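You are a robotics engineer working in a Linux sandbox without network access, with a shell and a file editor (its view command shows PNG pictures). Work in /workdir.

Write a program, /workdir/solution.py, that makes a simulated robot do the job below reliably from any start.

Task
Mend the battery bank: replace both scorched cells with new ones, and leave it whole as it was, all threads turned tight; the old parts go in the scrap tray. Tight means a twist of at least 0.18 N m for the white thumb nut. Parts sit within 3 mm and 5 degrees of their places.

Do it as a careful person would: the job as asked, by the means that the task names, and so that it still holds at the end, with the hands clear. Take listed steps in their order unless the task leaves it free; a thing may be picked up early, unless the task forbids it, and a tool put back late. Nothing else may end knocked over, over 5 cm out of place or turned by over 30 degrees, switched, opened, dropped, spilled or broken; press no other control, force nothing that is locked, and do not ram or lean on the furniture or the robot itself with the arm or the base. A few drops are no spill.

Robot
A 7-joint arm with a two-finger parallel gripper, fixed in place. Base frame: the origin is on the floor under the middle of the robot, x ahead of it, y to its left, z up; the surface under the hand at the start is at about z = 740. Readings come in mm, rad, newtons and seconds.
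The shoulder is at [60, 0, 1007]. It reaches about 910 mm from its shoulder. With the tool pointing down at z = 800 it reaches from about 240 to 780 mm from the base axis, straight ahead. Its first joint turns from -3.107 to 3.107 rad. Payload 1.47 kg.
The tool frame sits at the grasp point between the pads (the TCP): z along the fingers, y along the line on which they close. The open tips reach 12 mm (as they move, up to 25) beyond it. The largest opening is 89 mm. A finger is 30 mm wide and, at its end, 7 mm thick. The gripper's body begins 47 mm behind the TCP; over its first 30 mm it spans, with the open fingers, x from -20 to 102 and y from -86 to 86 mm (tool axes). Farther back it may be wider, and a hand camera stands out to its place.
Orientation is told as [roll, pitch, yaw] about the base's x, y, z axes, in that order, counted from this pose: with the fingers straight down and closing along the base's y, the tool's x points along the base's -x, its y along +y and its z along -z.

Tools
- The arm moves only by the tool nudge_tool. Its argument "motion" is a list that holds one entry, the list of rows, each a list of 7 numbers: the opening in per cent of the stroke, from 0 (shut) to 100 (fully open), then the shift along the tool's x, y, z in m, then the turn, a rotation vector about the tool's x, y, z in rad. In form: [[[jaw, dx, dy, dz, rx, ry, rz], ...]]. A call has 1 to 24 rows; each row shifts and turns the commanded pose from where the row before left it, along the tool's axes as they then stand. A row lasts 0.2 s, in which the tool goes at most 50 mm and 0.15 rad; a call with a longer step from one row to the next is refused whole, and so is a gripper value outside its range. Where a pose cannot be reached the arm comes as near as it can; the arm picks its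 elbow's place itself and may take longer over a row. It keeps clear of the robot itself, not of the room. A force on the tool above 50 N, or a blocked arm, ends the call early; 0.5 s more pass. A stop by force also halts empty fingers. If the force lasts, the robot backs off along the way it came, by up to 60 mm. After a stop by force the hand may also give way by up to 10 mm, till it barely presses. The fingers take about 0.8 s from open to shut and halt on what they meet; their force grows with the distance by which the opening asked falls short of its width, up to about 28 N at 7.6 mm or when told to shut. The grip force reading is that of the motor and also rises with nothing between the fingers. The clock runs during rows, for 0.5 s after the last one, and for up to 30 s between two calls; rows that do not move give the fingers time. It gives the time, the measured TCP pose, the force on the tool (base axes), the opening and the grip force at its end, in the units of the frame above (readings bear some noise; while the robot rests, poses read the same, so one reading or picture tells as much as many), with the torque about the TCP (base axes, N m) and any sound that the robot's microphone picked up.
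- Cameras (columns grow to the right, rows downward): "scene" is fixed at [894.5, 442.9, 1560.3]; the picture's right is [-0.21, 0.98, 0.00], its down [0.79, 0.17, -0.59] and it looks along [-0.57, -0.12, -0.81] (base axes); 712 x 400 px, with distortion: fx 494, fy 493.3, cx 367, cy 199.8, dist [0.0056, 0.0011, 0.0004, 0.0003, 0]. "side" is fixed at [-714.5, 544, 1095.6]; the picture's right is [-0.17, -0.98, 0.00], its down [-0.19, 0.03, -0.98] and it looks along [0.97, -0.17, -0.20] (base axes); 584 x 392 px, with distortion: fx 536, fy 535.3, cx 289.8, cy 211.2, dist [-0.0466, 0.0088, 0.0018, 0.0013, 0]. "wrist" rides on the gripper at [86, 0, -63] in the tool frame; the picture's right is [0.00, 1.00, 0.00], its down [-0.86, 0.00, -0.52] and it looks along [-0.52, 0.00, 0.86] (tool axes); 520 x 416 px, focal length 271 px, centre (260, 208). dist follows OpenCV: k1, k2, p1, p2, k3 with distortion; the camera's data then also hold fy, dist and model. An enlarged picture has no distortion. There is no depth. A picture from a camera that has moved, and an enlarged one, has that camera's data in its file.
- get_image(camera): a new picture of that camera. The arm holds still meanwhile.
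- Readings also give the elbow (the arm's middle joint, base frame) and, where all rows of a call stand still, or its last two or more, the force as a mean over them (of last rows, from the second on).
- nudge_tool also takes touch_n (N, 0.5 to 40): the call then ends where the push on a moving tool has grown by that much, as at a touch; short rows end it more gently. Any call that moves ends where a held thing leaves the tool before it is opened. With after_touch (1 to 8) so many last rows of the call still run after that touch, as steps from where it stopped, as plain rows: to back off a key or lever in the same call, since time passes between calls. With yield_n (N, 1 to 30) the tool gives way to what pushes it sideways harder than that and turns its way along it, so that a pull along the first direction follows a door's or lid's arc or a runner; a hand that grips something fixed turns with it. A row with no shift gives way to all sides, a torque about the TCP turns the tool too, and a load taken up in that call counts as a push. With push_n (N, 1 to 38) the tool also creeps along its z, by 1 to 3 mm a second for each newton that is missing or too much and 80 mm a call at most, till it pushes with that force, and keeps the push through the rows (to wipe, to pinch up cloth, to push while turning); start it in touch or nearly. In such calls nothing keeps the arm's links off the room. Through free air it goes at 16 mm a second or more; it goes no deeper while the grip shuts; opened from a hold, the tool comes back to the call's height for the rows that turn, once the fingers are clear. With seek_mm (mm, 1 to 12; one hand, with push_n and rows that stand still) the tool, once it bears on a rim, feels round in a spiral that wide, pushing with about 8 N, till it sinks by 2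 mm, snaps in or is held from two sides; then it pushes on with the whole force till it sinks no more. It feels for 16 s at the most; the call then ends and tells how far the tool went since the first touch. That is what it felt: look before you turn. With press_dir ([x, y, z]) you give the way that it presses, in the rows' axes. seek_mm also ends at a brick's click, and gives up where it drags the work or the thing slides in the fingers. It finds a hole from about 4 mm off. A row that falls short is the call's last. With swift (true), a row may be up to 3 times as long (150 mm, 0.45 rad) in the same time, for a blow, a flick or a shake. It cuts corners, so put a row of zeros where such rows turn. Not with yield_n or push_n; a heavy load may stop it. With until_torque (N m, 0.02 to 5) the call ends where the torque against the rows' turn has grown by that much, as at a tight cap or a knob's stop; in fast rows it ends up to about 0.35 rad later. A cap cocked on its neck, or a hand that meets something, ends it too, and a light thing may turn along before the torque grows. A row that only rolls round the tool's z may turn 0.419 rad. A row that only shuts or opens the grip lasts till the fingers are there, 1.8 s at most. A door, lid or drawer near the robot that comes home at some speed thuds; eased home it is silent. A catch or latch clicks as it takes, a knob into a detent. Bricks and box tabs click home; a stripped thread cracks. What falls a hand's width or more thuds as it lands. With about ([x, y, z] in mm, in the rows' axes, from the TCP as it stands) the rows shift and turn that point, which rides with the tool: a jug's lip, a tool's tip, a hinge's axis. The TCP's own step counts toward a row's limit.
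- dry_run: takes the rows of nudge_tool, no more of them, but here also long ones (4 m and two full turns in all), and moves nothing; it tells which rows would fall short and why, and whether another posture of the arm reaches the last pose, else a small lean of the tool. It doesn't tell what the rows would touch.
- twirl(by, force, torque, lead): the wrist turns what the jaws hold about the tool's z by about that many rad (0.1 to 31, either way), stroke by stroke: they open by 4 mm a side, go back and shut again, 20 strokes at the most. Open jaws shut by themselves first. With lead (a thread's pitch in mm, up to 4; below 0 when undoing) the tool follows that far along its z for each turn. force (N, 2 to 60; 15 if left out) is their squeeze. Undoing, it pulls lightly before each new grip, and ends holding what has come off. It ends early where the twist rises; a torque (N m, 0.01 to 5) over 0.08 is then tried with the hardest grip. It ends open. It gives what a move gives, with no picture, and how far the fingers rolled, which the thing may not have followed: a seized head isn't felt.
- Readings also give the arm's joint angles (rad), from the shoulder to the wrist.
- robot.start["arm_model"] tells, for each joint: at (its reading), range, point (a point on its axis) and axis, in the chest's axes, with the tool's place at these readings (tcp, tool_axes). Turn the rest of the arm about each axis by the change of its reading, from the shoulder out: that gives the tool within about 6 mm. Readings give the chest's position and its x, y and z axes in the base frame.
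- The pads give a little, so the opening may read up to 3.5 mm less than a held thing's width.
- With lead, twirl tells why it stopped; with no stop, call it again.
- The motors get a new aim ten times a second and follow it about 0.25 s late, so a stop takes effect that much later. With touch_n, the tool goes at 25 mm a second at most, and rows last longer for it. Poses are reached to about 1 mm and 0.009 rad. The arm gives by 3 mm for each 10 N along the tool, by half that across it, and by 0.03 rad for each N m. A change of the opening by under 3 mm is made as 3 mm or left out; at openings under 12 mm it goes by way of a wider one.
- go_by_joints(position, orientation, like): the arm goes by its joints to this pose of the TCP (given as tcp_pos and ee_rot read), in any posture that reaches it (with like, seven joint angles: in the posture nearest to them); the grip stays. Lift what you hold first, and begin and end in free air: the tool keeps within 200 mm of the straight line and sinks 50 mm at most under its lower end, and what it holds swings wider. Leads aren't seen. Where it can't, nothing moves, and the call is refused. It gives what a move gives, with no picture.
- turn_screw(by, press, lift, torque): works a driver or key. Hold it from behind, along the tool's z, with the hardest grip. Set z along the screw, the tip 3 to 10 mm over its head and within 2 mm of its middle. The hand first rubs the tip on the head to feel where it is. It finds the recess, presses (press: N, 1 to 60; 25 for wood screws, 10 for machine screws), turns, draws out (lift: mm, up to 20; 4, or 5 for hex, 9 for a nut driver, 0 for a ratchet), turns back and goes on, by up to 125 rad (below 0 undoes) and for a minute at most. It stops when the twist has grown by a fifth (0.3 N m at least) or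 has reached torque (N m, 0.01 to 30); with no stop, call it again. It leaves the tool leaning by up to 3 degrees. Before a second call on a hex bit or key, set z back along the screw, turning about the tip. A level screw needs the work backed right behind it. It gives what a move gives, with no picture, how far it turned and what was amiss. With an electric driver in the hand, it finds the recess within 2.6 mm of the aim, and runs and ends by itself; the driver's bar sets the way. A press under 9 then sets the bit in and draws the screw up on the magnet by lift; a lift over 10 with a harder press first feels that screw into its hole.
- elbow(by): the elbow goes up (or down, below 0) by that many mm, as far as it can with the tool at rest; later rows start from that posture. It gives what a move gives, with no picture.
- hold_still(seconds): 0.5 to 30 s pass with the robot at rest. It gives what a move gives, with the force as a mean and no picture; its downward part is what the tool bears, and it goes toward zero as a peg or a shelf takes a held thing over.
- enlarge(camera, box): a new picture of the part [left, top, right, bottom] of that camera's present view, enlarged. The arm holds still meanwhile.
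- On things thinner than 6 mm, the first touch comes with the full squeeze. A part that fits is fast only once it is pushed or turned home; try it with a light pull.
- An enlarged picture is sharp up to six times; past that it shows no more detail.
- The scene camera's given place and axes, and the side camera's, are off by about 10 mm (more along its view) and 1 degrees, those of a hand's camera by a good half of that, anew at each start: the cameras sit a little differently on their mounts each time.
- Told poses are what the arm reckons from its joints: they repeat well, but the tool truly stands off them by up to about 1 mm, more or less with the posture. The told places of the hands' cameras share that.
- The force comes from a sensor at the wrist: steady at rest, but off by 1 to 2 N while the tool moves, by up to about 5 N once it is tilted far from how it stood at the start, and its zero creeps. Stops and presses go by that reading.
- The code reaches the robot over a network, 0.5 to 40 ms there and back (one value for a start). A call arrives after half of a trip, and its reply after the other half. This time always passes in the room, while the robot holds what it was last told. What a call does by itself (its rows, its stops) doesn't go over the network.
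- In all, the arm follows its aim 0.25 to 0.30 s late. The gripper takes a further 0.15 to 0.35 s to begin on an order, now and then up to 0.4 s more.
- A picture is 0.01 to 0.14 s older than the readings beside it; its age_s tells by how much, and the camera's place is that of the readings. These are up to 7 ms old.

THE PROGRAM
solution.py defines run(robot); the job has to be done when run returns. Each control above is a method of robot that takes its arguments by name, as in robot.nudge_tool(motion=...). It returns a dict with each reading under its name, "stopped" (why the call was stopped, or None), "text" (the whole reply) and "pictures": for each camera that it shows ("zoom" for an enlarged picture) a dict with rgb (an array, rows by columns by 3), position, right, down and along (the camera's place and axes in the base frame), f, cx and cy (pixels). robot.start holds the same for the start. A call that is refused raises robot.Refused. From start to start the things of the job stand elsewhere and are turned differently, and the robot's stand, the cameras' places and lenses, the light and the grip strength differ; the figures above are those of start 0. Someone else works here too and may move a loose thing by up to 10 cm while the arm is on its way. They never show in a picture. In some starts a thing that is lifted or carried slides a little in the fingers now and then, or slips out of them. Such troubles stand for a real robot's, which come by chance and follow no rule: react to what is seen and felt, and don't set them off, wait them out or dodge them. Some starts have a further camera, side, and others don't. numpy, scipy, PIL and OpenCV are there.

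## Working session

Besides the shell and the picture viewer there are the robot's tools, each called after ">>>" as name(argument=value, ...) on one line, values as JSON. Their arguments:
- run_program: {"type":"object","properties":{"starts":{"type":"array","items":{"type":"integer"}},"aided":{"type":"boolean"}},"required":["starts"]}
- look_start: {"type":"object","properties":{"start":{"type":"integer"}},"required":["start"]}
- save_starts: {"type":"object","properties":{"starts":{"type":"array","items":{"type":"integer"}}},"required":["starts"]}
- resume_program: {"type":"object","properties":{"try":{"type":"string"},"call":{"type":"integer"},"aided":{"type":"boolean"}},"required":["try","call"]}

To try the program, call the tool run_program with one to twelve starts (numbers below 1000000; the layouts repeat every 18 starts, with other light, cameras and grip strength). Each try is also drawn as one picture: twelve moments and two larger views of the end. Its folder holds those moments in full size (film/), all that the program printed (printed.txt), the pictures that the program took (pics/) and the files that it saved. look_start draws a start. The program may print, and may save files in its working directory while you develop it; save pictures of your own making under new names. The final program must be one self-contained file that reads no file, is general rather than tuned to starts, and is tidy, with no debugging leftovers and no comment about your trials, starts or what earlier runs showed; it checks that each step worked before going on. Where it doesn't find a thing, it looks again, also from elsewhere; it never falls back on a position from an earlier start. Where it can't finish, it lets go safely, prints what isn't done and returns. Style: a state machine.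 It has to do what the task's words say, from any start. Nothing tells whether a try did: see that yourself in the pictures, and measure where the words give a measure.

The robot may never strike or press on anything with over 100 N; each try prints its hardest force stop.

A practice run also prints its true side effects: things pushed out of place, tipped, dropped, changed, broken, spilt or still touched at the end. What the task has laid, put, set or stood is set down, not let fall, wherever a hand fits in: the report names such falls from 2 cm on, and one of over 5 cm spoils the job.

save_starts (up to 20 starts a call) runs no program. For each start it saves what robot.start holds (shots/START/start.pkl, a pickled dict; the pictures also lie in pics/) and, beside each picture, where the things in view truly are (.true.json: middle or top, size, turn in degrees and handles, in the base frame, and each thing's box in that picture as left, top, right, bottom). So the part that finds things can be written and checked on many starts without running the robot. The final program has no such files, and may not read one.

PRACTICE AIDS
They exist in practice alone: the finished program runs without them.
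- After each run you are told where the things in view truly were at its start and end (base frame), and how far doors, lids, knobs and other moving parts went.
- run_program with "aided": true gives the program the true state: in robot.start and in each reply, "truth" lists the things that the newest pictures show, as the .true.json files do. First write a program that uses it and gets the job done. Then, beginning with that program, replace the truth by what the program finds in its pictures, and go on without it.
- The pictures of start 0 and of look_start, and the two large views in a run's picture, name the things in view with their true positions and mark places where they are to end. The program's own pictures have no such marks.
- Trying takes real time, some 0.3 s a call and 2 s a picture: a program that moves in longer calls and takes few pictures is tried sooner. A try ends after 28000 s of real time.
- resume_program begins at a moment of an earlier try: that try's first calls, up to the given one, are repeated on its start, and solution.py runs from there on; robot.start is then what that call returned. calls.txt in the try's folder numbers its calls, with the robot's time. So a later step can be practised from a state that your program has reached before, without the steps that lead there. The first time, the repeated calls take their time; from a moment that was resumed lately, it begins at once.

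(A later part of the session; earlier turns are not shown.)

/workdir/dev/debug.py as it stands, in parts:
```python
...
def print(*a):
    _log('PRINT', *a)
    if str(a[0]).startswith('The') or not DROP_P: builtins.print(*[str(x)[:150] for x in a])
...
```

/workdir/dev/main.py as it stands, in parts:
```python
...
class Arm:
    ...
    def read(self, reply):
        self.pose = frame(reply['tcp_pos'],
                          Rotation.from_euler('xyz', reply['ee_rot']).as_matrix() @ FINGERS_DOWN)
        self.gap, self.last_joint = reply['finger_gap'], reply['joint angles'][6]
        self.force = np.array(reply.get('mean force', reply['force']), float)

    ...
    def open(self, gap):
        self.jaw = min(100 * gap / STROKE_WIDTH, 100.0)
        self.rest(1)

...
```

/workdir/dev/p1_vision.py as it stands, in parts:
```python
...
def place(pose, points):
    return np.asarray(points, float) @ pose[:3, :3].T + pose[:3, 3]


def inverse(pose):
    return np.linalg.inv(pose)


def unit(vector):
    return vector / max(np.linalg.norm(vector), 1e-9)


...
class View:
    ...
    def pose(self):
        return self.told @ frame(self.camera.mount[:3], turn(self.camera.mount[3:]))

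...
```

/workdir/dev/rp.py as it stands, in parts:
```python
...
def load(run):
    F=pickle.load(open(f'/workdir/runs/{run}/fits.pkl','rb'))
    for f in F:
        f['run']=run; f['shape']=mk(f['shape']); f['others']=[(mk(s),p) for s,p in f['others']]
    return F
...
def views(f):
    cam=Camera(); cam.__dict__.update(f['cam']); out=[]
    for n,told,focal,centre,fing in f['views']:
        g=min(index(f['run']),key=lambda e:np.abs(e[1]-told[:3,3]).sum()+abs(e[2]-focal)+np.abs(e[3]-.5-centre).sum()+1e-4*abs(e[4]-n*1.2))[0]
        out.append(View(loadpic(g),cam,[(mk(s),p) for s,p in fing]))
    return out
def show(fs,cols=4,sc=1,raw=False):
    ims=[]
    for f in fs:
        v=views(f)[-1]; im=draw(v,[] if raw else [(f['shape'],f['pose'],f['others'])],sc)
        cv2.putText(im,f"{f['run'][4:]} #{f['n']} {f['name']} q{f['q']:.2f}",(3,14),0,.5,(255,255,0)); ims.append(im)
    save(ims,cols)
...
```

```bash
cd /workdir/dev; sed -n 381,760p p3_job.py
```

```text
        x, y, _ = self.in_bank_frame(pose)
        if abs(x) > 500 or not -200 < y < 300:
            return False
        if thing not in self.parts:
            return True
        middle = frame(place(pose, thing.shape[0].middle))
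        if any(apart(seat, middle) < 3.5 and abs(middle[2, 3] - seat[2, 3] - thing.shape[0].middle[2]) < 14
               for seat in self.free_seats(thing)):
            return True
        solids = [*self.placed(thing), (TABLE_TOP, self.bank.pose), *self.walls]
        gap = Boxes([(thing.shape, pose)]).distance(Boxes(solids))
        sole = Boxes([(thing.shape, shifted(pose, -UP * play))], grown=-3.0)
        return gap > -play - 2 and sole.distance(self.obstacles(thing)) < 3

    def rank(self, thing, views, fits, play):
        """The possible ones of some fits, the best first, each as its score and its pose."""
        scored = [(quality + np.mean([end_mark(view, thing.shape, pose) for view in views] or [0])
                   - 0.1 * thing.times_lost_at(pose), pose)
                  for pose, quality in fits if quality > 0.22 and self.is_possible(thing, pose, play)]
        return sorted(scored, key=lambda pair: -pair[0])

    def examine(self, thing, guesses):
        """Judge some guesses at one spot in close pictures. Returns the thing's pose there, or None.

        A part is seen from three sides, which tells how high it lies and whether it leans.
        """
        views = [self.look_at(thing, 22, guesses)]
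        ranked = self.rank(thing, views, [self.fit_at_rest(thing, views, guess, 3) for guess in guesses], 8)
        if thing in self.parts and ranked and ranked[0][0] > 0.35:
            guesses = [pose for score, pose in ranked[:8] if score > ranked[0][0] - 0.3]
            station, middle = self.arm.aim, place(guesses[0], thing.shape[0].middle)
            for side in (-100, 100):
                self.travel(self.overhead(middle + side * self.bank.pose[:3, 0], self.yaw))
                views.append(self.look_at(thing, 22, guesses))
            self.travel(station)
            leaning = [self.fit_freely(thing, views, guess) for guess in guesses]
            ranked = self.rank(thing, views, [*(self.fit_at_rest(thing, views, guess, 2, 0.55) for guess in guesses),
                                              *((pose, quality - 0.08) for pose, quality in leaning)], 3)
        return ranked[0][1] if ranked and ranked[0][0] > SURE_FIT else None

    def find(self, thing):
        """Look for a thing in the newest overview and examine whatever looks a little like it."""
        overview = self.overviews[-1]
        guesses = self.guesses(thing, overview) + ([] if thing.last_pose is None else [thing.last_pose])
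        if thing in self.parts:
            guesses += [shifted(seat, UP * THREAD_LENGTH / 2 * (thing in self.nuts)) for seat in self.free_seats(thing)]
        fits = [self.fit_at_rest(thing, [overview], guess, 7) for guess in guesses if self.is_possible(thing, guess, 12)]
        likely = [pose for _, pose in self.rank(thing, [], fits, 8)]
        for _ in range(6):
            if not likely:
                break
            pixels = overview.pixels(np.array([place(pose, thing.shape[0].middle) for pose in likely]))
            near = np.linalg.norm(pixels - pixels[0], axis=1) < (20 if thing in self.parts and thing not in self.nuts
                                                                 else 10)
            pose = self.examine(thing, [pose for pose, yes in zip(likely, near) if yes])
            if pose is not None:
                self.settle(thing, pose)
                return True
            likely = [pose for pose, yes in zip(likely, near) if not yes]
        return False

    def account_for(self, thing):
        """Check a thing's place in the newest overview, or else search it. Returns whether it is seen."""
        if thing.local is not None and self.share_seen(thing, self.overviews[-1], thing.pose) > 0.6:
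            if self.is_still_there(thing, least_fit=0.3):
                return True
        if thing in self.parts and (thing.local is not None or len(self.overviews) < 2):
            return False
        return self.find(thing)

    def measure_walls(self):
        """Find the leaflet's lower edge and the bench's end, where the overviews stop showing wood."""
        x, y = np.meshgrid(np.arange(-400, 640, 8.0), np.arange(-100, 330, 2.0))
        grid = place(self.bank.pose, np.stack([x, y, 0 * x], -1))
        covered = np.any([view.shows(view.pixels(grid)) for view in self.overviews], axis=0) & ~self.is_bare(grid)
        end = x[0][(x[0] > 300) & (covered[:100].mean(0) > 0.6)].min(initial=x.max()) - 8
        runs = np.lib.stride_tricks.sliding_window_view(covered & (y > 60) & (x < end), 20, axis=0).all(-1)
        rows, columns = np.nonzero(runs[1:] & ~runs[:-1])
        edge = np.array(sorted(zip(x[0, columns], y[rows + 1, 0])))
        lines = [level([*point, 0], angle) for point in edge for angle in np.arange(-0.7, 0.7, 0.02)]
        on_lines = [edge[np.abs((edge - line[:2, 3]) @ line[:2, 1]) < 4] for line in lines]
        line, points = max(zip(lines, on_lines), key=lambda pair: len(pair[1]), default=(None, []))
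        if len(points) < 15:
            self.set_walls(frame((0, 280, 0)), 900, end)
        else:
            self.set_walls(frame([*(points[0] + points[-1]) / 2, 0], line[:3, :3]),
                           np.linalg.norm(points[-1] - points[0]) / 2 + 25, end)

    def survey(self):
        """Look over the bench until the bank, the tray and every loose part are accounted for.

        The holder or a scorched cell may stay unseen; that does not keep the bank from being mended.
        What lies jumbled in the tray is taken for such a cell.
        """
        unseen = [self.bank, self.tray, self.holder, *(part for part in self.parts if part.carrier is not self.bank)]
        self.overviews = []
        for x, y in ((-110, 10), (170, 10), (30, 120), (30, -90), (-280, -40), (300, 120), (300, -90)):
            self.travel(self.overhead(self.at(x, y, 0), self.yaw))
            if self.arm.jaw < 100:
                self.arm.open(STROKE_WIDTH)
            self.overviews.append(self.look())
            if len(self.overviews) == 2:
                self.measure_walls()
            unseen = [thing for thing in unseen if not self.account_for(thing)]
            if not unseen and len(self.overviews) > 1:
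                return
        missing = [thing.name for thing in unseen
                   if thing not in (self.holder, *self.scorched) and (thing.local is None or thing not in self.parts)]
        if missing:
            raise Trouble('not found: ' + ', '.join(missing))
        for cell in self.scorched:
            litter = self.litter()
            if cell.local is None and len(litter) > 12:
                along = np.linalg.svd(litter - litter.mean(0))[2][0]
                cell.put(frame(litter.mean(0), turn(swing(UP, along))) @ frame(-cell.shape[0].middle), self.tray)


class Handling(Bench):
    """Picking things up and setting them down."""

    def grip_on(self, thing, span, yaw, lean, offset):
        """A grip as deep as the thing allows, and so far off its middle."""
        handle = place(thing.pose, thing.handle)
        low, high = handle.min(0), handle.max(0)
        middle = (low + high)[:2] / 2 + offset * np.array([np.cos(yaw), np.sin(yaw)])
        tips = max(high[2] - GRIP_DEPTH, low[2] + TIP_CLEARANCE)
        rise, sine = (high[2] - tips) / 2, abs(np.sin(lean))
        aside = (15 - rise * sine) * abs(lean) / HALF_LEAN
        contact = [-np.sign(lean) * aside, 0, fingertip(span) - (rise - sine * (15 - aside)) / np.cos(lean)]
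        return Grip(tool_pose([*middle, tips + rise], yaw, lean) @ frame(-np.array(contact)), span)

    def grips(self, thing, leans):
        """The grips that can take the thing, the handiest first.

        Over a lying thing, a lean above 0 brings the hand toward the thing's top end. Long
        things are taken across; only if the lean is free to choose also by their two ends.
        """
        pose, width = thing.pose, thing.width
        if thing is self.lid:
            yaw, length = self.yaw + wrap(2 * (heading(pose[:3, 0]) - self.yaw)) / 2, np.ptp(thing.handle[:, 0])
            across = [self.grip_on(thing, width, yaw + flip, 0, 0) for flip in (0, np.pi) if abs(pose[2, 1]) < 0.12]
        elif abs(pose[2, 2]) > 0.96:
            yaws = self.yaw - np.radians([0, 15, -15, 30, -30, *range(45, 226, 15)])
            return [self.grip_on(thing, width, yaw, lean, offset)
                    for offset in (0, 8, -8) for lean in leans for yaw in yaws]
        else:
            yaw, length = heading(pose[:3, 2]), np.ptp(thing.handle[:, 2])
            across = [self.grip_on(thing, width, yaw + flip, lean * side, share * length * side)
                      for share in (0, 0.17, -0.17, 0.34, -0.34) for lean in leans if share >= 0 or lean < HALF_LEAN
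                      for flip, side in ((0, 1), (np.pi, -1))]
        return across + [self.grip_on(thing, length, yaw + flip, lean, offset)
                         for offset in (0, 6, -6, 10, -10, 13, -13) for lean in leans
                         for flip in (np.pi / 2, -np.pi / 2) if leans is ANY_LEAN]

    def hover_pose(self, thing, grip):
        """The grip pose drawn back until the fingertips are well above the thing, all of it in view."""
        back = (thing.corners[:, 2].max() + 56 - grip[2, 3]) / -grip[2, 2]
        return grip @ frame((35 * thing.is_big * abs(grip[:3, 0] @ thing.pose[:3, 0]), 0, -max(back, 45)))

    def choose_grip(self, thing, leans):
        """The first grip with room to spare, else the roomiest that fits at all, else None.

        The arm must be able to lift a loose thing over the bank with it.
        """
        obstacles, walls = self.obstacles(thing), Boxes(self.walls)
        best, most = None, -1.5 if leans is ANY_LEAN else 0.8
        for grip in self.grips(thing, leans):
            hover = self.hover_pose(thing, grip.pose)
            lifted = shifted(grip.pose, UP * 125 * (thing.carrier is not self.bank))
            if all(map(self.arm.reaches, (grip.pose, hover, lifted))):
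                poses, gap = self.arm.line(hover, grip.pose, 15.0), grip.span + FINGER_ROOM
                room = min(self.room(poses, obstacles, gap), self.room(poses, walls, gap) - 2)
                if room > most + 0.5:
                    best, most = grip, room
                if most > 2:
                    break
        return best

    def approach(self, thing, leans=(0,)):
        """Hover over the thing with open fingers and look at it. Returns the tool pose to grip it."""
        for _ in range(3):
            grip = self.choose_grip(thing, leans)
            if grip is None:
                raise Trouble(f'the hand cannot get at the {thing.name}')
            known, thing.span = thing.pose, grip.span
            self.arm.open(thing.span + FINGER_ROOM)
            self.travel(self.hover_pose(thing, grip.pose))
            self.refine(self.bank if thing.carrier is self.bank else thing)
            if apart(known, thing.pose) < 5:
                return thing.pose @ inverse(known) @ grip.pose
        raise Trouble(f'the {thing.name} does not keep its place')

    def lower_onto(self, thing, grip):
        self.arm.move(shifted(grip, grip[:3, 2] * ((self.arm.aim[:3, 3] - grip[:3, 3]) @ grip[:3, 2])), within=0.9)
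        if self.arm.feel(grip[:3, 3] - self.arm.aim[:3, 3], 4.0) and self.arm.miss(grip) > 3:
            raise Trouble(f'the fingers met something on the way to the {thing.name}')

    def close_on(self, thing):
        self.arm.close()
        if abs(self.arm.gap - thing.span) > 3.5:
            thing.refute()
            raise Trouble(f'the fingers missed the {thing.name}')

    def take_up(self, thing):
        """Note that the thing rides in the fingers now, which have centred it."""
        thing.put(thing.pose, self.arm)
        thing.local[1, 3] -= place(thing.local, thing.shape[0].middle)[1]

    def pick(self, thing, leans=(0,), lift=25.0):
        self.lower_onto(thing, self.approach(thing, leans))
        self.close_on(thing)
        self.take_up(thing)
        if self.arm.feel(UP * lift, 6.0):
            self.check_grip()
            raise Trouble(f'the {thing.name} sticks')
        self.check_grip()

    def let_go(self):
        """Open the fingers and draw them back over the thing that they held."""
        thing, grip = self.held, self.arm.aim
        self.settle(thing, thing.pose)
        self.arm.open(thing.span + FINGER_ROOM)
        self.arm.move(self.hover_pose(thing, grip), 15.0)

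    def carry_pose(self, thing, middle, yaw, lean):
        """The tool pose that holds the middle of a thing in the fingers at a point."""
        return tool_pose(middle, yaw, lean) @ frame(-place(thing.local, thing.shape[0].middle))

    def lean_for(self, thing, tipped):
        """The tool's lean at which the axis of a thing in the fingers is tipped so far."""
        axis = thing.local[:3, 2]
        if abs(axis[1]) > 0.7:
            return 0.0
        return min((wrap(np.arctan2(axis[0], -axis[2]) + side * tipped) for side in (1, -1)), key=abs)

    def resting_pose(self, thing, spot, yaw, lean):
        """The tool pose at which a thing in the fingers just rests on a level spot."""
        pose = self.carry_pose(thing, spot, yaw, lean)
        corners = place(pose @ thing.local, thing.hull)
        tips = place(pose, np.vstack([part.corners for part in finger_shape(thing.span)]))
        return shifted(pose, UP * (spot[2] - min(corners[:, 2].min(), tips[:, 2].min() - 1.5)))

    def places(self, thing, spots, postures, room, kept_free=()):
        """The tool poses, for spots and pairs of yaw and lean, at which a thing can be set down."""
        obstacles, walls = Boxes([*self.placed(self.held), *kept_free]), Boxes(self.walls)
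        gap, load = thing.span + FINGER_ROOM, [(thing.shape, thing.local)]
        for spot in spots:
            for yaw, lean in postures:
                pose = self.resting_pose(thing, spot, self.yaw + yaw, lean)
                poses = [shifted(pose, UP * 8), shifted(pose, UP * 70),
                         self.hover_pose(thing.double(pose @ thing.local), pose)]
                if (all(map(self.arm.reaches, [pose, *poses])) and self.room(poses, obstacles, gap, load) > room
                        and self.room(poses, walls, gap) > 8):
                    yield pose

    def parking_pose(self, thing, near, tipped=0.0, yaws=(0,), kept_free=(), suits=lambda pose: True):
        """The tool pose that sets a thing on bare table before the bank, near a point of its frame."""
        spots = sorted(((x, y) for x in range(-300, 361, 15) for y in range(-165, -64, 10)),
                       key=lambda spot: np.hypot(spot[0] - near[0], 2 * (spot[1] - near[1])))
        postures = [(yaw, self.lean_for(thing, tipped)) for yaw in yaws]
        for room in (14, 7):
            for pose in self.places(thing, (self.at(x, y, 0) for x, y in spots), postures, room, kept_free):
                ring = thing.round_about(pose @ thing.local, 1.6 * room, self.table)
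                if self.is_bare(np.linspace(ring.mean(0), ring, 8)).all() and suits(pose @ thing.local):
                    return pose
        raise Trouble(f'there is no room to set the {thing.name} down')

    def set_down(self, pose, floor):
        """Lower the load until it touches a level floor, at about this tool pose, and let go."""
        thing = self.held
        self.travel(shifted(pose, UP * (SLIDE_ROOM + 8)))
        touched = self.arm.feel(-UP * (SLIDE_ROOM + 14))
        self.check_grip()
        if not touched:
            raise Trouble(f'nothing bears the {thing.name} where it was to be set down')
        thing.put(thing.at_rest(thing.pose, floor), self.arm)
        self.let_go()

    def park(self, near=None, **options):
        """Set the load down before the bank, by default at about the x where it is."""
        near = near or (self.in_bank_frame(self.held.pose)[0], -105)
        self.set_down(self.parking_pose(self.held, near, **options), self.table)

    def make_handy(self, thing):
        """Shift or stand up a part until it is upright where the hand can take it from above.

        A lying part is taken with the hand leant one way and set down with it leant the other.
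        """
        for _ in range(6):
            tipped = np.pi / 2 * round(tilt(thing.pose) / (np.pi / 2))
            handy = self.choose_grip(thing, (HALF_LEAN,) if tipped else (0,)) is not None
            if handy and not tipped:
                return
            self.pick(thing, (HALF_LEAN,) if handy else ANY_LEAN)
            self.refine_held()
            tipped -= np.pi / 2 * handy
            self.park(tipped=tipped, yaws=ANY_YAW, suits=lambda pose: self.choose_grip(
                thing.double(pose), (HALF_LEAN,) if tipped else (0,)) is not None)
        raise Trouble(f'the {thing.name} could not be stood up')

    def insert(self, seat_index, entry, rest):
        """Bring the load over its seat and lower it in. Returns False if it hangs askew."""
        thing = self.held
        for attempt in range(4):
            lookout = self.bank.pose[:3, :3] @ (0, -80 * thing.is_big, entry + SLIDE_ROOM + 10)
            self.travel(shifted(self.seated_pose(seat_index), lookout))
            self.refine(self.bank)
            self.refine_held()
            goal = self.seated_pose(seat_index)
            if tilt(goal @ frame(axes=FINGERS_DOWN)) > 0.12:
                return False
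            self.arm.move(shifted(goal, UP * (entry + 12)), 10.0, within=0.6)
            self.arm.feel(-UP * (entry + 15))
            height = self.height_over(seat_index)
            if rest + 2.5 < height < entry - 4:
                self.arm.feel(-UP * (height + 2), 8.0, step=2.0)
                height = self.height_over(seat_index)
            if height > rest + 2.5:
                self.arm.seek(3 + attempt)
                height = self.height_over(seat_index)
            if height <= rest + 2.5:
                return True
            self.arm.feel(UP * (entry + 8), 8.0)
        raise Trouble(f'the {thing.name} does not go into its place')

    def seated_pose(self, seat_index):
        thing = self.held
        middle = place(self.seats(thing)[seat_index], thing.shape[0].middle)
        return self.carry_pose(thing, middle, self.yaw, self.lean_for(thing, 0.0))

    def height_over(self, seat_index):
        self.check_grip()
        self.refine_held()
        return self.held.pose[2, 3] - self.seats(self.held)[seat_index][2, 3]


# --------------------------------------------------------------------------------------- job

STROKE = 3.8
LEAD = PITCH * STROKE / (2 * np.pi)
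LEAST_TWIST, FULL_TWIST = 0.22, 0.3
LID_PARK = (0, -125)
MOST_TROUBLES = 12


class Job(Handling):
    """The state machine. Each state does one step and returns the state that comes next."""

    def __init__(self, robot):
        super().__init__(robot)
        self.stations, self.interrupted = [], None

    def run(self):
        state, troubles = self.plan_search, 0
        while state is not None:
            try:
                state = state()
            except (Trouble, self.robot.Refused) as trouble:
                troubles += 1
                print(f'{state.__name__}: {trouble}')
                if troubles > MOST_TROUBLES:
                    return self.give_up()
                if state != self.recover:
                    self.interrupted = state
                state = self.recover
        print('The battery bank is mended.')

    # Getting to know the bench

    def lid_in(self, view):
        """The pose and fit quality of the closed bank, as told by its lid in one picture."""
        fits = [match([view], BOLTED_LID, shifted(blob, -UP * 8), [12, 12, 10, 0, 0, 0.05])
                for blob in view.blobs(view.maps[ORANGE] > 0.5, self.table + NUT_SEAT, 3e3, 30e3)]
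        pose, quality = max(fits, key=lambda fit: fit[1], default=(np.eye(4), 0.0))
        return self.facing_robot(shifted(pose, UP * (self.table - pose[2, 3]))), quality

    def plan_search(self):
        """List where to look for the bank: where the first pictures show it, then all about."""
        arm, scene = self.arm, View(self.robot.start['pictures']['scene'], Camera())
        hints = sorted(map(self.lid_in, (scene, self.first_view)), key=lambda hint: -hint[1])
```

```bash
cd /workdir/dev; sed -n 761,1100p p3_job.py
```

```text
        self.stations = [pose for pose, quality in hints if quality > GOOD_FIT and apart(pose, frame(arm.shoulder)) < 900]
        self.stations += [level(arm.shoulder, arm.bearing(self.first_pose) + side - np.pi / 2) @ frame((0, reach, 0))
                          for reach in (560, 680) for side in (0, -0.45, 0.45)]
        return self.locate

    def locate(self):
        """Look down from the next station. What may be the bank is looked at again from right above."""
        if not self.stations:
            raise Trouble('the battery bank was not found')
        station = self.stations.pop(0)
        for _ in range(3):
            lookout = self.overhead(station[:3, 3], heading(station[:3, 0]))
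            if not self.arm.reaches(lookout):
                break
            self.arm.move(lookout)
            view = self.look()
            view.learn_colours()
            pose, quality = self.lid_in(view)
            if quality > SURE_FIT and apart(pose, station) < 60:
                self.bank.put(pose)
                self.set_walls(frame((0, 100, 0)), 900, 400)
                for kind in ([self.lid], self.nuts, self.scorched + self.sound):
                    for thing, seat in zip(kind, self.seats(kind[0])):
                        thing.put(seat, self.bank)
                return self.calibrate
            if quality < GOOD_FIT:
                break
            station = pose
        return self.locate

    def calibrate(self):
        """Work out how the wrist camera sits on the hand from several views of the two nuts."""
        sightings = []
        for x, y, z, yaw in ((0, -30, 225, -90), (40, -35, 240, -180), (98, 0, 170, -180), (98, 0, 170, -90),
                             (-98, 0, 170, -90), (-40, -35, 240, 0), (-98, 0, 170, 0)):
            self.travel(self.drawn_in(tool_pose(self.at(x, y, z), self.yaw + np.radians(yaw))))
            leeway = 10.0 if len(sightings) < 4 else 4.0
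            for index, nut in enumerate(self.nuts):
                if apart(nut.pose, self.arm.pose) < 160:
                    view = self.look_at(nut, 2.5 * leeway)
                    pose, quality = self.fit(nut, [view], nut.pose, [leeway] * 3 + [0, 0, 0])
                    if quality > GOOD_FIT:
                        sightings.append((view, index, view.pixels(place(pose, UP * NUT_HEIGHT))))
            self.solve_mount(sightings, 10.0)
        self.arm.close()
        handle = NUT_SEAT - 8 + LID_HEIGHT + fingertip(0)
        self.travel(tool_pose(self.at(0, 0, handle + 14), self.yaw))
        if not self.arm.feel(-UP * 28, 2.5):
            raise Trouble('the lid was not felt where it was seen')
        self.table = self.arm.pose[2, 3] - handle
        self.arm.move(shifted(self.arm.aim, UP * 25))
        if len(sightings) < 6 or self.solve_mount(sightings, 0.05) > 0.8:
            raise Trouble('the views of the nuts do not agree')
        return self.look_round

    def solve_mount(self, sightings, height_doubt):
        """Fit the camera's mount and the bank's pose to the sightings. Returns the usual error."""
        def errors(values):
            self.camera.mount = values[:6]
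            bank = level(values[6:9], values[9])
            tops = place(bank, [(x, 0, NUT_SEAT + NUT_HEIGHT) for x in STUDS])
            seen = [(view.points(pixel, tops[index, 2]) - tops[index])[:2] for view, index, pixel in sightings]
            return np.concatenate([*seen, values[:3] / 25, values[3:6] / 0.04, (values[6:] - known) / doubt])

        known = np.array([*self.bank.pose[:2, 3], self.table, self.yaw])
        doubt = np.array([200, 200, 4 * height_doubt, 2])
        values = least_squares(errors, [*self.camera.mount, *known], loss='soft_l1', f_scale=0.5,
                               x_scale=[1, 1, 1, 0.01, 0.01, 0.01, 1, 1, 1, 0.01]).x
        self.bank.put(level(values[6:9], values[9]))
        self.table = values[8]
        return np.median(np.abs(errors(values)[:2 * len(sightings)])) if sightings else np.inf

    def look_round(self):
        self.survey()
        return self.undo_nut

    # Taking the bank apart

    def undo_nut(self):
        nut = next((nut for nut in self.nuts if nut.carrier is self.bank), None)
        if nut is None:
            return self.lift_lid
        self.grip_nut(nut, STROKE / 2)
        for stroke in range(1, 26):
            if self.turn_nut(nut, -STROKE):
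                raise Trouble('the hand was stopped while undoing a nut')
            rise = min(stroke * LEAD, THREAD_LENGTH)
            if rise == THREAD_LENGTH:
                self.regrip(nut, -STROKE / 2, rise)
                if self.comes_off():
                    break
            self.regrip(nut, STROKE / 2, rise)
        else:
            raise Trouble('a nut does not come off')
        side = np.sign(self.in_bank_frame(nut.pose)[0])
        nut.put(level(self.arm.pose[:3, 3] - UP * (TIP_CLEARANCE + fingertip(nut.width)), self.yaw), self.arm)
        self.arm.feel(UP * 12, 6.0)
        self.check_grip()
        self.refine_held()
        self.park((150 * side, -85), kept_free=self.room_for_lid())
        return self.undo_nut

    def grip_nut(self, nut, roll):
        """Take hold of a nut that is on its stud, with the last joint at this roll."""
        self.approach(nut)
        self.confirm(nut, THREAD_LENGTH)
        self.lower_onto(nut, self.nut_grip(nut, roll))
        self.close_on(nut)

    def nut_grip(self, nut, roll, rise=0.0):
        """The tool pose that holds a nut on its stud, the fingertips `rise` above their lowest."""
        height = self.table + NUT_SEAT + rise + TIP_CLEARANCE + fingertip(nut.width)
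        return tool_pose([*nut.pose[:2, 3], height], self.arm.bearing(nut.pose) - np.pi - roll)

    def regrip(self, nut, roll, rise=0.0):
        arm, grip = self.arm, self.nut_grip(nut, roll, rise)
        arm.open(nut.width + FINGER_ROOM)
        arm.roll_to(roll)
        if arm.miss(grip) > 1.0:
            arm.move(grip, 4.0, within=1.0)
        self.close_on(nut)

    def turn_nut(self, nut, angle, step=ROW_ROLL, **options):
        """One stroke along the thread. Returns whether it was stopped.

        A nut held off its axis pushes the hand aside as it turns, which tells where the axis is.
        """
        arm = self.arm
        before, unloaded = arm.pose[:3, 3], arm.force
        stopped = arm.roll(angle, LEAD * np.sign(angle), step, **options)
        if not stopped:
            axis = (before + arm.pose[:3, 3]) / 2 + 0.1 * (arm.force - unloaded)
            nut.put(shifted(nut.pose, (axis - nut.pose[:3, 3]) * (0.6, 0.6, 0)), self.bank)
        return stopped

    def comes_off(self):
        """Pull lightly at the gripped nut; if it is still on its thread, ease it back."""
        arm = self.arm
        start, height, unloaded = arm.aim, arm.pose[2, 3], arm.force[2]
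        arm.feel(UP * 7, step=1.5)
        if arm.pose[2, 3] > height + 3.5 and arm.force[2] > unloaded - 2:
            return True
        arm.follow([start])
        return False

    def room_for_lid(self):
        """The lid's shape, placed where it is going to be set down."""
        double = self.lid.double(inverse(self.grips(self.lid, ())[0].pose) @ self.lid.pose)
        return [(LID, self.parking_pose(double, LID_PARK) @ double.local)]

    def lift_lid(self):
        if self.lid.carrier is self.bank:
            self.pick(self.lid, lift=STUD_TIP - LID_SEAT + 8)
            self.park(LID_PARK)
        return self.read_cells

    def read_cells(self):
        """Tell the scorched cells from the sound ones by how blue their sides are."""
        for y, yaw in ((30, -90), (-60, -45), (10, -135)):
            self.travel(self.drawn_in(tool_pose(self.at(0, y, 175), self.yaw + np.radians(yaw))))
            view = self.look(np.array([self.at(x, 0, z) for x in (-95, 95) for z in (30, 105)]))
            blueness = []
            for seat in self.seats(self.spares[0]):
                toward = heading(view.pose[:3, 3] - seat[:3, 3])
                side = seat[:3, 3] + np.array([(9 * np.cos(a), 9 * np.sin(a), z) for z in range(26, 52, 2)
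                                               for a in toward + np.linspace(-0.7, 0.7, 7)])
                blueness.append(view.sample(BLUE, view.pixels(side)).mean())
            order = np.argsort(blueness)
            if blueness[order[2]] - blueness[order[1]] > 0.3:
                for cell, slot in zip(self.scorched + self.sound, order):
                    cell.put(self.seats(cell)[slot], self.bank)
                return self.scrap_cell
        raise Trouble('the two scorched cells cannot be told from the rest')

    def scrap_cell(self):
        cell = next((cell for cell in self.scorched if cell.carrier is self.bank or self.is_stray(cell)), None)
        if cell is None:
            return self.fit_cell
        self.pick(cell, (0,) if cell.carrier is self.bank else ANY_LEAN, lift=SOCKET_RIM - SOCKET_FLOOR + 6)
        self.travel(shifted(self.tray_pose(), UP * 50))
        self.refine(self.tray, 6.0)
        self.refine_held()
        self.set_down(self.tray_pose(), self.table + TRAY_FLOOR)
        self.refine(cell)
        return self.scrap_cell

    def is_stray(self, cell):
        """Whether a cell lies loose at a known place where the hand can get at it."""
        return cell.carrier is None and cell.local is not None and self.choose_grip(cell, ANY_LEAN) is not None

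    def tray_pose(self):
        """The tool pose that sets the load in the tray; it leans only where the arm needs it to."""
        cell = self.held
        spots = sorted((place(self.tray.pose, [x, y, TRAY_FLOOR]) for x in range(-36, 37, 12) for y in (-20, 0, 20)),
                       key=lambda spot: np.linalg.norm(spot - self.arm.shoulder))
        lean = self.lean_for(cell, np.pi / 2 * round(tilt(cell.pose) / (np.pi / 2)))
        for postures in ([(yaw, lean) for yaw in np.radians([0, -90, -45, -180])],
                         [(-np.pi / 2, lean) for lean in (0.15, 0.3, 0.55)]):
            for pose in self.places(cell, spots, postures, 5):
                return pose
        raise Trouble('there is no room in the tray')

    # Putting it together again

    def fit_cell(self):
        loose = [cell for cell in self.spares if cell.carrier is not self.bank]
        if not loose:
            return self.close_lid
        cell = min(loose, key=lambda cell: apart(cell.pose, frame(self.arm.shoulder)))
        self.make_handy(cell)
        self.pick(cell)
        self.mount(SOCKET_RIM - SOCKET_FLOOR)
        return self.fit_cell

    def mount(self, entry, rest=0.0):
        """Put the load into the nearest free seat; if it hangs askew, set it aside instead.

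        It begins to mate at `entry` above its seat and comes to rest at `rest` above it.
        """
        thing = self.held
        seat = min(self.free_seats(thing), key=lambda seat: apart(seat, thing.pose))
        index = int(np.argmin([apart(seat, other) for other in self.seats(thing)]))
        if self.insert(index, entry, rest):
            self.let_go()
            self.refine(self.bank, 6.0)
            self.confirm(thing, rest)
        else:
            self.park()

    def confirm(self, thing, rest=0.0):
        """Look whether a part sits in its place in the bank, at most `rest` above its seat."""
        seat = min(self.seats(thing), key=lambda seat: apart(seat, thing.pose))
        guess = shifted(seat, UP * np.clip(thing.pose[2, 3] - seat[2, 3], 0, rest))
        view = self.look_at(thing, 12)
        pose, quality = self.fit(thing, [view], guess, [0.7, 0.7, 4, 0.01, 0.01, 0.005])
        rise = pose[2, 3] - seat[2, 3]
        if quality + end_mark(view, thing.shape, pose) < SURE_FIT or max(apart(pose, seat), rise - rest) > 3.5:
            thing.lose()
            raise Trouble(f'the {thing.name} does not sit in its place')
        thing.put(shifted(seat, [*(pose - seat)[:2, 3], np.clip(rise, 0, rest)]), self.bank)

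    def close_lid(self):
        if self.lid.carrier is not self.bank:
            self.make_handy(self.lid)
            self.pick(self.lid)
            self.mount(STUD_TIP - LID_SEAT)
            return self.close_lid
        return self.fit_nut

    def fit_nut(self):
        arm = self.arm
        nut = next((nut for nut in self.nuts if not nut.tight), None)
        if nut is None:
            return self.finish
        if nut.carrier is not self.bank:
            self.make_handy(nut)
            self.pick(nut)
            self.mount(STUD_TIP - NUT_SEAT, THREAD_LENGTH)
            return self.fit_nut
        self.grip_nut(nut, -STROKE / 2)
        self.run_down(nut)
        self.tighten(nut)
        arm.open(nut.width + FINGER_ROOM)
        arm.move(self.hover_pose(nut, arm.aim), 15.0)
        self.confirm(nut)
        nut.tight = True
        return self.fit_nut

    def run_down(self, nut):
        """Turn a nut down its stud until it bears on the lid."""
        rise = self.in_bank_frame(nut.pose)[2] - NUT_SEAT
        for stroke in range(1, 26):
            nearly_home = stroke * LEAD > rise - 2 * PITCH
            if self.turn_nut(nut, STROKE, 0.17 if nearly_home else ROW_ROLL, until_torque=0.12):
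                return
            self.regrip(nut, -STROKE / 2)
        raise Trouble('a nut does not take to its thread')

    def tighten(self, nut):
        """Twist a nut home from a fresh, relaxed grip, and then a little more for good measure."""
        self.regrip(nut, -1.2)
        if not self.arm.roll(1.4, step=0.06, until_torque=LEAST_TWIST):
            raise Trouble('a nut does not get tight')
        self.regrip(nut, -0.6)
        self.arm.roll(0.6, step=0.04, until_torque=FULL_TWIST)

    def finish(self):
        """Look over the bench once more and leave the hand high above it."""
        self.survey()
        if any(map(self.is_stray, self.scorched)):
            return self.scrap_cell
        if any(cell.carrier is not self.tray for cell in self.scorched):
            raise Trouble('a scorched cell is out of sight or out of reach')
        return None

    # When something goes wrong

    def free_hand(self):
        """Get the hand empty and out from among the things."""
        arm, thing = self.arm, self.held
        if thing is not None and arm.gap < thing.span - 5:
            thing.lose()
        elif thing is not None:
            arm.feel(UP * 25, 8.0)
            try:
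                self.park(tipped=tilt(thing.pose), yaws=ANY_YAW)
            except Trouble:
                arm.feel(-UP * (arm.pose[2, 3] - self.table))
                thing.lose()
        if arm.jaw == 0:
            arm.open(arm.gap + FINGER_ROOM)
        if arm.pose[2, 3] < self.table + 165:
            arm.feel(-arm.aim[:3, 2] * 45, 8.0)

    def recover(self):
        self.free_hand()
        if self.interrupted not in (self.locate, self.calibrate):
            self.survey()
            return self.interrupted
        self.arm.move(shifted(self.arm.aim, UP * max(self.table + 200 - self.arm.aim[2, 3], 0)))
        return self.locate if self.stations and self.interrupted == self.locate else self.plan_search

    def give_up(self):
        try:
            self.free_hand()
        except (Trouble, self.robot.Refused) as trouble:
            print(f'give_up: {trouble}')
        undone = [f'{text} ({count})' for text, count in (
            ('scorched cells not in the tray', sum(cell.carrier is not self.tray for cell in self.scorched)),
            ('new cells not in the bank', sum(cell.carrier is not self.bank for cell in self.spares)),
            ('lid not on', int(self.lid.carrier is not self.bank)),
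            ('nuts not tightened', sum(not nut.tight for nut in self.nuts))) if count]
        print('The job is not finished: ' + (', '.join(undone) or 'the last check failed') + '.')


def run(robot):
    Job(robot).run()
```

```bash
cd /workdir/dev; cat debug.py; cat t15.py; cat x_drop.py x_stop.py; cat sum.py
```

```text
# ---- practice logging only
import builtins, time, pickle, traceback, sys
_LOG = open('log.txt', 'w')
def _log(*a): builtins.print(*a, file=_LOG, flush=True)
def print(*a):
    _log('PRINT', *a)
    if str(a[0]).startswith('The') or not DROP_P: builtins.print(*[str(x)[:150] for x in a])
_S = {'n': 0, 'truth': [], 'clock': 0, 'job': None, 'pics': 0}
_NAMES = {'battery bank': 'battery bank case', 'scrap tray': 'scrap tray', 'lid': 'orange contact lid', 'thumb nut': 'white thumb nut', 'new cell': 'blue cell', 'sound cell': 'blue cell', 'scorched cell': 'scorched cell', 'cell holder': 'cell holder'}
def _r(v, d=1): return str(np.round(np.asarray(v, float), d).tolist()).replace(' ', '')
class _Robot:
    def __init__(s, r): s._r = r; s.start = r.start; s.Refused = r.Refused
    def __getattr__(s, name):
        def f(**k):
            j = _S['job']
            if name == 'nudge_tool' and j is not None and j.held is not None and j.arm.jaw == 0 and 'seek_mm' not in k and not _S.get('busy') and _S.get('drops', 0) < MOST_DROPS:
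                rows = [list(x) for x in k['motion'][0]]
                if np.abs(np.array(rows)[:, 1:4]).sum() > 0.01 and _RNG.random() < DROP_P.get(j.held.name, 0) * (0.08 if 'touch_n' in k else 1) * min(len(rows), 8) / 6:
                    _S['busy'] = 1; _S['drops'] = _S.get('drops', 0) + 1; i = _RNG.integers(len(rows)); wide = (j.arm.gap + 3.5) / 0.89
                    for x in rows[i:]: x[0] = wide
                    _log('INJECT drop', j.held.name, 'from', _r(j.in_bank_frame(j.held.pose), 0), 'row', i, 'of', len(rows))
                    f(**{**k, 'motion': [rows[:i + 3]]}); r = dict(f(motion=[[[0, 0, 0, 0, 0, 0, 0]]])); _S['busy'] = 0
                    r['stopped'] = 'the held thing left the tool'
                    return r
            r = getattr(s._r, name)(**k); _S['n'] += 1
            if r.get('truth'):
                _S['truth'] = r['truth']
                for t in r['truth']:
                    if 'centre' in t and not any(nm == t['name'] and np.linalg.norm(np.subtract(c, t['centre'])) < 3 for nm, c in _S.setdefault('seen', {})): _S['seen'][t['name'], tuple(t['centre'])] = t
            if 'tcp_pos' in r:
                _S['clock'] = r['clock']; j = _S['job']; p = np.array(r['tcp_pos'], float)
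                if j is not None and j.bank.local is not None: p = place(inverse(j.bank.pose), p)
                kk = ' '.join(f'{a}={b}' for a, b in k.items() if a != 'motion')
                extra = [l for l in r['text'].split('\n') if not l.startswith(('clock', 'tcp', 'ee_', 'force', 'moment', 'finger_gap', 'grip', 'chest', 'elbow', 'joint', 'mean', 'stopped'))]
                _log(f"  #{_S['n']} t{r['clock']:.0f} n{len(k['motion'][0]) if 'motion' in k else name} {kk} p{_r(p)} q7 {r['joint angles'][6]:.2f} F{_r(r['force'])} Mz{r['moment'][2]:.2f} gap{r['finger_gap']}", (r['stopped'] or '').replace('the force on the tool changed by as much as was asked', 'TOUCH').split('; the commanded')[0].split(': ', 1)[-1][:110], '|'.join(extra)[:200])
            return r
        return f
DROP_P = {}; SHIFT_P = 0; MOST_DROPS = 3; _RNG = np.random.default_rng()
_approach = Handling.approach
def _approach2(self, thing, *a, **k):
    if thing.carrier is None and _RNG.random() < SHIFT_P:
        for _ in range(100):
            an = _RNG.uniform(0, 7); d = _RNG.uniform(10, 100) * np.array([np.cos(an), np.sin(an), 0]); p = shifted(thing.pose, d)
            if Boxes([(thing.shape, p)]).distance(Boxes(self.placed(thing) + self.walls)) > 15:
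                _log('INJECT shift', thing.name, _r(d)); thing.put(p); break
    return _approach(self, thing, *a, **k)
Handling.approach = _approach2
_survey = Bench.survey
def _survey2(self):
    _S['seen'] = {}
    try: _survey(self)
    finally:
        for (nm, c), t in _S['seen'].items():
            p = place(inverse(self.bank.pose), c)
            if nm in _NAMES.values() and not (abs(p[1]) < 3 and abs(p[0]) < 102 and t['tilt'] < 4 and p[2] > 50): _log('   TRUE  ', nm, _r(p, 0), 'tilt', t['tilt'], 'yaw %.0f' % np.degrees(wrap(np.radians(t['yaw']) - self.yaw)))
        for t in (self.tray, self.holder, *self.parts):
            if t.carrier is not self.bank: _log('   BELIEF', t.name, None if t.local is None else (_r(place(inverse(self.bank.pose) @ t.pose, t.shape[0].middle), 0), 'tilt %.0f' % np.degrees(tilt(t.pose))))
Bench.survey = _survey2
_fit = Bench.fit
def _fit2(self, thing, views, guess, spread, **options):
    pose, q = _fit(self, thing, views, guess, spread, **options); view = views[0]; pivot = options
    caller = sys._getframe(1).f_code.co_name
    k = 1
    while caller in ('fit_at_rest', 'fit_freely', '<listcomp>', '<genexpr>'): k += 1; caller = sys._getframe(k).f_code.co_name
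    if caller == 'find' or caller == 'examine' and q < 0.25: return pose, q
    if caller == 'examine': caller += str(len(views)) + 'F' * (spread[2] > 0)
    mark = np.mean([end_mark(v, thing.shape, pose) for v in views])
    zs = np.concatenate([p.corners[:, 2] for p in thing.shape]); mid = place(pose, [0, 0, 32.5 if 'cell' in thing.name else (zs.min() + zs.max()) / 2])
    ts = [t for t in _S['truth'] if t['name'] == _NAMES[thing.name] and 'centre' in t]
    e = ''
    if ts:
        t = min(ts, key=lambda t: np.linalg.norm(t['centre'] - mid)); e = f"ERR{_r((mid - t['centre']) @ self.bank.pose[:3, :3])} ttilt {t['tilt']}"
        if thing in (self.bank, self.lid): e += f" dyaw {np.degrees(wrap(2 * (heading(pose[:3, 0]) - np.radians(t['yaw'])))) / 2:.1f}"
    if caller != 'calibrate' or q < 0.7: _log(f" FIT#{_S['n']} {caller} {thing.name} q{q:.2f} at{_r(self.in_bank_frame(pose))} tilt{np.degrees(tilt(pose)):.1f} d{_r((pose - guess)[:3, 3] @ self.bank.pose[:3, :3])} {e} m{mark:.2f}")
    shape = self.bank_shape() if thing is self.bank else thing.shape
    riders = [p for p in self.parts if p.carrier is thing]
    others = self.placed(thing, *riders) + [(p.shape, guess @ p.local) for p in riders]
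    pk = lambda sh: [p.__dict__ for p in sh]
    _FITS.append(dict(n=_S['n'], caller=caller, name=thing.name, views=[(v.n, v.told, v.focal, v.centre, [(pk(s), p) for s, p in v.fingers]) for v in views], cam=dict(self.camera.__dict__), shape=pk(shape), guess=guess, spread=spread, pivot=pivot, others=[(pk(s), p) for s, p in others], pose=pose, q=q, truth=ts))
    return pose, q
_FITS = []
Bench.fit = _fit2
_vinit = View.__init__
def _vinit2(self, *a, **k):
    _vinit(self, *a, **k); self.n = _S['n']
View.__init__ = _vinit2
def _wrap(cls, name):
    f = getattr(cls, name)
    def g(self, *a, **k):
        if name != 'solve_mount': _log(f"{name} #{_S['n']} t{_S['clock']:.0f}", *[x.name for x in a if isinstance(x, Thing)])
        if name in _STATES and name not in ('locate', 'calibrate', 'recover'): _dump(self, name)
        r = f(self, *a, **k)
        if name == 'solve_mount' and a[1] < 1: _log('  mount', _r(self.camera.mount, 3), 'table %.1f' % self.table, 'res', r, 'cast', _r(self.camera.cast, 2), 'light %.0f' % np.exp(self.camera.wood_light))
        return r
    g.__name__ = name; setattr(cls, name, g)
_STATES = 'locate calibrate look_round undo_nut lift_lid read_cells scrap_cell fit_cell close_lid fit_nut finish recover'.split()
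_DUMPS = {}; RESUME = None
def _all(j): return [j.bank, j.tray, *j.parts, j.holder, j.arm]
def _dump(j, name):
    A = _all(j)
    _DUMPS[_S['n']] = dict(state=name, things=[(None if t.carrier is None else A.index(t.carrier), t.local, t.last_pose, t.tight) for t in A[:-1]], walls=[([p.__dict__ for p in sh], at) for sh, at in j.walls], cam=dict(j.camera.__dict__), table=j.table, aim=j.arm.aim, jaw=j.arm.jaw,
        over=[dict(rgb=v.rgb, f=v.focal, cx=v.centre[0] + .5, cy=v.centre[1] + .5, position=v.told[:3, 3], right=v.told[:3, 0], down=v.told[:3, 1], along=v.told[:3, 2]) for v in j.overviews])
def _restore(j, run, n):
    d = pickle.load(open(f'/workdir/runs/{run}/dumps.pkl', 'rb'))[n]; A = _all(j); _S['n'] = n
    for t, (c, t.local, t.last_pose, t.tight) in zip(A, d['things']): t.carrier = None if c is None else A[c]
    j.camera.__dict__.update(d['cam']); j.table = d['table']; j.arm.aim = d['aim']; j.arm.jaw = d['jaw']; j.overviews = [View(p, j.camera) for p in d['over']]
    def mk(v): p = Part.__new__(Part); p.__dict__.update(v); return p
    j.walls = [([mk(p) for p in sh], at) for sh, at in d['walls']]
    return d['state']
for _n in _STATES + 'solve_mount pick park insert set_down make_handy run_down tighten survey'.split(): _wrap(Job, _n)
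def run(robot):
    t = time.time()
    job = _S['job'] = None
    try:
        rb = _Robot(robot)
        if RESUME:
            s0 = pickle.load(open(f"/workdir/runs/{RESUME[0]}/start.pkl", 'rb')); now = rb.start; rb.start = s0
        else: pickle.dump({k: v for k, v in robot.start.items()}, open('start.pkl', 'wb'))
        job = _S['job'] = Job(rb)
        if RESUME:
            pickle.dump(s0, open('start.pkl', 'wb')); job.arm.read(robot.hold_still(seconds=0.5)); st = _restore(job, *RESUME[:2]); _S['n'] += 1
            job.first_state = getattr(job, RESUME[2] if len(RESUME) > 2 else st)
        job.run()
    except Exception:
        _log(traceback.format_exc()); builtins.print(traceback.format_exc()[-600:])
    finally:
        pickle.dump(_FITS, open('fits.pkl', 'wb')); pickle.dump(_DUMPS, open('dumps.pkl', 'wb'))
        _log('real', time.time() - t, 'sim', _S['clock'])
# replay of single-picture fits with the present shapes and marks
exec(open('/workdir/dev/rp.py').read().split("if __name__")[0])
import collections
from multiprocessing import Pool
SH={'thumb nut':NUT,'new cell':NEW_CELL,'scorched cell':OLD_CELL}
def fix(sh):
    for p in sh:
        if not hasattr(p,'capped'): p.capped=not p.rim
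    return sh
def one(f):
    v=views(f)[-1]; sh=SH[f['name']]; pose,q=match([v],sh,f['guess'],f['spread'],f['others'],**f['pivot'])
    mid=place(pose,[0,0,32.5 if 'cell' in f['name'] else 7.5]); t=min(f['truth'],key=lambda t:np.linalg.norm(mid-t['centre']))
    return q,end_mark(v,sh,pose),np.linalg.norm((mid-t['centre'])[:2]),abs(t['tilt']-np.degrees(tilt(pose))),t['tilt']
F=[f for run in sys.argv[1:] for f in load(run) if f['name'] in SH and f['truth'] and f['caller'] in('is_still_there','confirm','refine_held')]
with Pool(2) as p: R=p.map(one,F)
acc=collections.defaultdict(list)
for f,r in zip(F,R):
    if r[2]<6 and (f['caller']!='refine_held' or f['spread'][2]<1): acc[f['name'],f['caller'],r[3]<20,int(round(r[4]/90))].append((f['q'],*r[:3],f['run'][9:]+'#%d'%f['n']))
for k in sorted(acc):
    a=np.array([x[:4] for x in acc[k]],float); w=min(acc[k],key=lambda x:x[1]+x[2])
    print(*k,len(a),'old %.2f %.2f new %.2f %.2f mark %.2f %.2f err %.1f'%(*np.percentile(a[:,0],[0,50]),*np.percentile(a[:,1],[0,50]),*np.percentile(a[:,2],[0,50]),np.median(a[:,3])),w[4])
MOST_TROUBLES=6
DROP_P={'lid':0.10,'thumb nut':0.16,'new cell':0.35,'scorched cell':0.08}
SHIFT_P=0.0
MOST_DROPS=4
MOST_TROUBLES=3
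import sys,re,numpy as np
K={'blue cell':'new','new cell':'new','scorched cell':'old','orange contact lid':'lid','lid':'lid','white thumb nut':'nut','thumb nut':'nut','scrap tray':'tray','cell holder':'holder'}
for r in sys.argv[1:]:
    print('==',r); T=[];B=[];last=None;old=None;n='';rep=0
    def out(s):
        global last,rep
        if s==last: rep+=1; return
        if rep: print('   (x%d)'%(rep+1)); rep=0
        print(s); last=s
    for l in list(open(f'/workdir/runs/{r}/log.txt'))+['']:
        m=re.match(r'\s+TRUE\s+(.*?) (\[.*\]) tilt (\d+) yaw (\S+)',l)
        if m:
            if m[1] in K: T.append((K[m[1]],np.array(eval(m[2])),int(m[3]),m[4]))
            continue
        m=re.match(r"\s+BELIEF (.*?) (None|\('(\[.*\])', 'tilt (\d+))",l)
        if m:
            if m[1] in K: B.append((K[m[1]],None if m[2]=='None' else np.array(eval(m[3])),m[4]))
            continue
        if T or B:
            ok=lambda t,b: b[1] is not None and t[0]==b[0] and np.linalg.norm((t[1]-b[1])[:2])<6 and abs(t[2]-int(b[2]))<12
            s=[f"T {t[0]}{t[1].astype(int).tolist()}t{t[2]}y{t[3]}"+('' if any(ok(t,b) for b in B) else '!') for t in T if t[2]>4 or not any(ok(t,b) for b in B) and t[0]!='tray']
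            s+=[f"B {b[0]}"+('None' if b[1] is None else f"{b[1].astype(int).tolist()}t{b[2]}") for b in B if not any(ok(t,b) for t in T) and not(b[0] in('tray','holder') and b[1] is not None)]
            key=re.sub(r'[-\d]','',' '.join(s))
            if s and key!=old: out('    '+n+' '+' | '.join(s).replace(', ',','))
            old=key; T=[];B=[]
        if l.startswith('survey'): n=l.split()[1]
        if l.startswith(('INJECT','PRINT','Traceback')) and 'left the tool' not in l: out(l.strip()[:120])
```

```bash
cd /workdir/dev; cat rp.py; time python3 t15.py 024_start44 024_start46 024_start48 023_start39
```

```text
exec(open('/workdir/dev/vt.py').read())
import os,sys
def mk(sh):
    out=[]
    for d in sh:
        p=Part.__new__(Part); p.__dict__.update(d); out.append(p)
    return out
def load(run):
    F=pickle.load(open(f'/workdir/runs/{run}/fits.pkl','rb'))
    for f in F:
        f['run']=run; f['shape']=mk(f['shape']); f['others']=[(mk(s),p) for s,p in f['others']]
    return F
import functools
@functools.cache
def index(run):
    out=[]
    for x in glob.glob(f'/workdir/runs/{run}/pics/*.json'):
        if x.endswith(('zoom.json','wrist.json')):
            d=json.load(open(x)); out.append((x[:-5],np.array(d['position']),d['f'],np.array([d['cx'],d['cy']]),int(os.path.basename(x).split('_')[0])))
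    return out
def views(f):
    cam=Camera(); cam.__dict__.update(f['cam']); out=[]
    for n,told,focal,centre,fing in f['views']:
        g=min(index(f['run']),key=lambda e:np.abs(e[1]-told[:3,3]).sum()+abs(e[2]-focal)+np.abs(e[3]-.5-centre).sum()+1e-4*abs(e[4]-n*1.2))[0]
        out.append(View(loadpic(g),cam,[(mk(s),p) for s,p in fing]))
    return out
def show(fs,cols=4,sc=1,raw=False):
    ims=[]
    for f in fs:
        v=views(f)[-1]; im=draw(v,[] if raw else [(f['shape'],f['pose'],f['others'])],sc)
        cv2.putText(im,f"{f['run'][4:]} #{f['n']} {f['name']} q{f['q']:.2f}",(3,14),0,.5,(255,255,0)); ims.append(im)
    save(ims,cols)
if __name__=='__main__' and len(sys.argv)>1:
    fs=[]
    for a in sys.argv[1:]:
        run,ns=a.split(':'); F=load(run)
        for n in ns.split(','): fs.append(max((f for f in F if f['n']==int(n)),key=lambda f:f['q']))
    show(fs,min(len(fs),3),raw=bool(os.environ.get('RAW')))
new cell confirm False 2 1 old 0.20 0.20 new 0.20 0.20 mark -0.40 -0.40 err 0.9 48#442
new cell confirm True 0 7 old 0.82 0.91 new 0.82 0.91 mark -0.33 -0.29 err 0.7 44#440
new cell is_still_there False 2 1 old 0.49 0.49 new 0.49 0.49 mark -0.40 -0.40 err 4.7 48#420
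new cell is_still_there True 0 34 old 0.54 0.70 new 0.54 0.70 mark -0.40 0.10 err 1.3 39#290
new cell is_still_there True 1 8 old 0.95 0.96 new 0.84 0.95 mark -0.37 0.10 err 1.4 46#335
new cell refine_held False 2 3 old 0.27 0.28 new 0.27 0.28 mark -0.38 -0.35 err 4.2 48#436
new cell refine_held True 0 16 old 0.17 0.64 new 0.17 0.64 mark -0.39 0.10 err 0.8 39#295
new cell refine_held True 1 8 old 0.39 0.51 new 0.34 0.56 mark -0.38 0.10 err 0.9 48#409
scorched cell is_still_there True 0 48 old 0.32 0.75 new 0.32 0.75 mark -0.34 0.10 err 1.4 48#295
scorched cell is_still_there True 1 3 old 0.75 0.80 new 0.68 0.76 mark 0.10 0.10 err 1.2 44#661
scorched cell refine_held True 0 9 old 0.38 0.58 new 0.38 0.58 mark 0.10 0.10 err 0.9 44#326
thumb nut confirm True 0 26 old 0.98 1.00 new 0.98 1.00 mark 0.10 0.10 err 1.3 48#688
thumb nut is_still_there False 2 5 old 0.56 0.68 new 0.34 0.35 mark -0.36 -0.35 err 1.7 46#353
thumb nut is_still_there True 0 36 old 0.91 0.97 new 0.91 0.97 mark 0.10 0.10 err 1.4 44#221
thumb nut refine_held True 0 21 old 0.70 0.83 new 0.70 0.83 mark 0.10 0.10 err 0.8 44#189
real	0m8.618s
user	0m14.430s
sys	0m2.233s
```

```bash
cd /workdir/dev; RAW=1 python3 - <<'E'
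import sys
sys.argv=['x']
exec(open('rp.py').read().split("if __name__")[0])
fs=[]
for run,n in (('024_start44',440),('023_start39',290),('024_start46',335),('024_start48',420),('024_start48',442),('024_start48',295)):
    F=[f for f in load(run) if f['n']==n and 'cell' in f['name']]
    f=max(F,key=lambda f:f['q']); v=views(f)[-1]
    print(run,n,f['caller'],unit(place(inverse(f['pose']),v.pose[:3,3])-f['shape'][0].middle))
    fs.append(f)
show(fs,3,raw=True)
E
```

```text
024_start44 440 confirm [-0.52107457  0.03776479  0.85267527]
023_start39 290 is_still_there [0.02073621 0.01208456 0.99971195]
024_start46 335 is_still_there [-0.95702491 -0.0288282  -0.28856932]
024_start48 420 is_still_there [ 0.51348007 -0.01464584  0.85797652]
024_start48 442 confirm [-0.48490167 -0.0032159   0.87456276]
024_start48 295 is_still_there [0.20291374 0.08472981 0.9755239 ]
```

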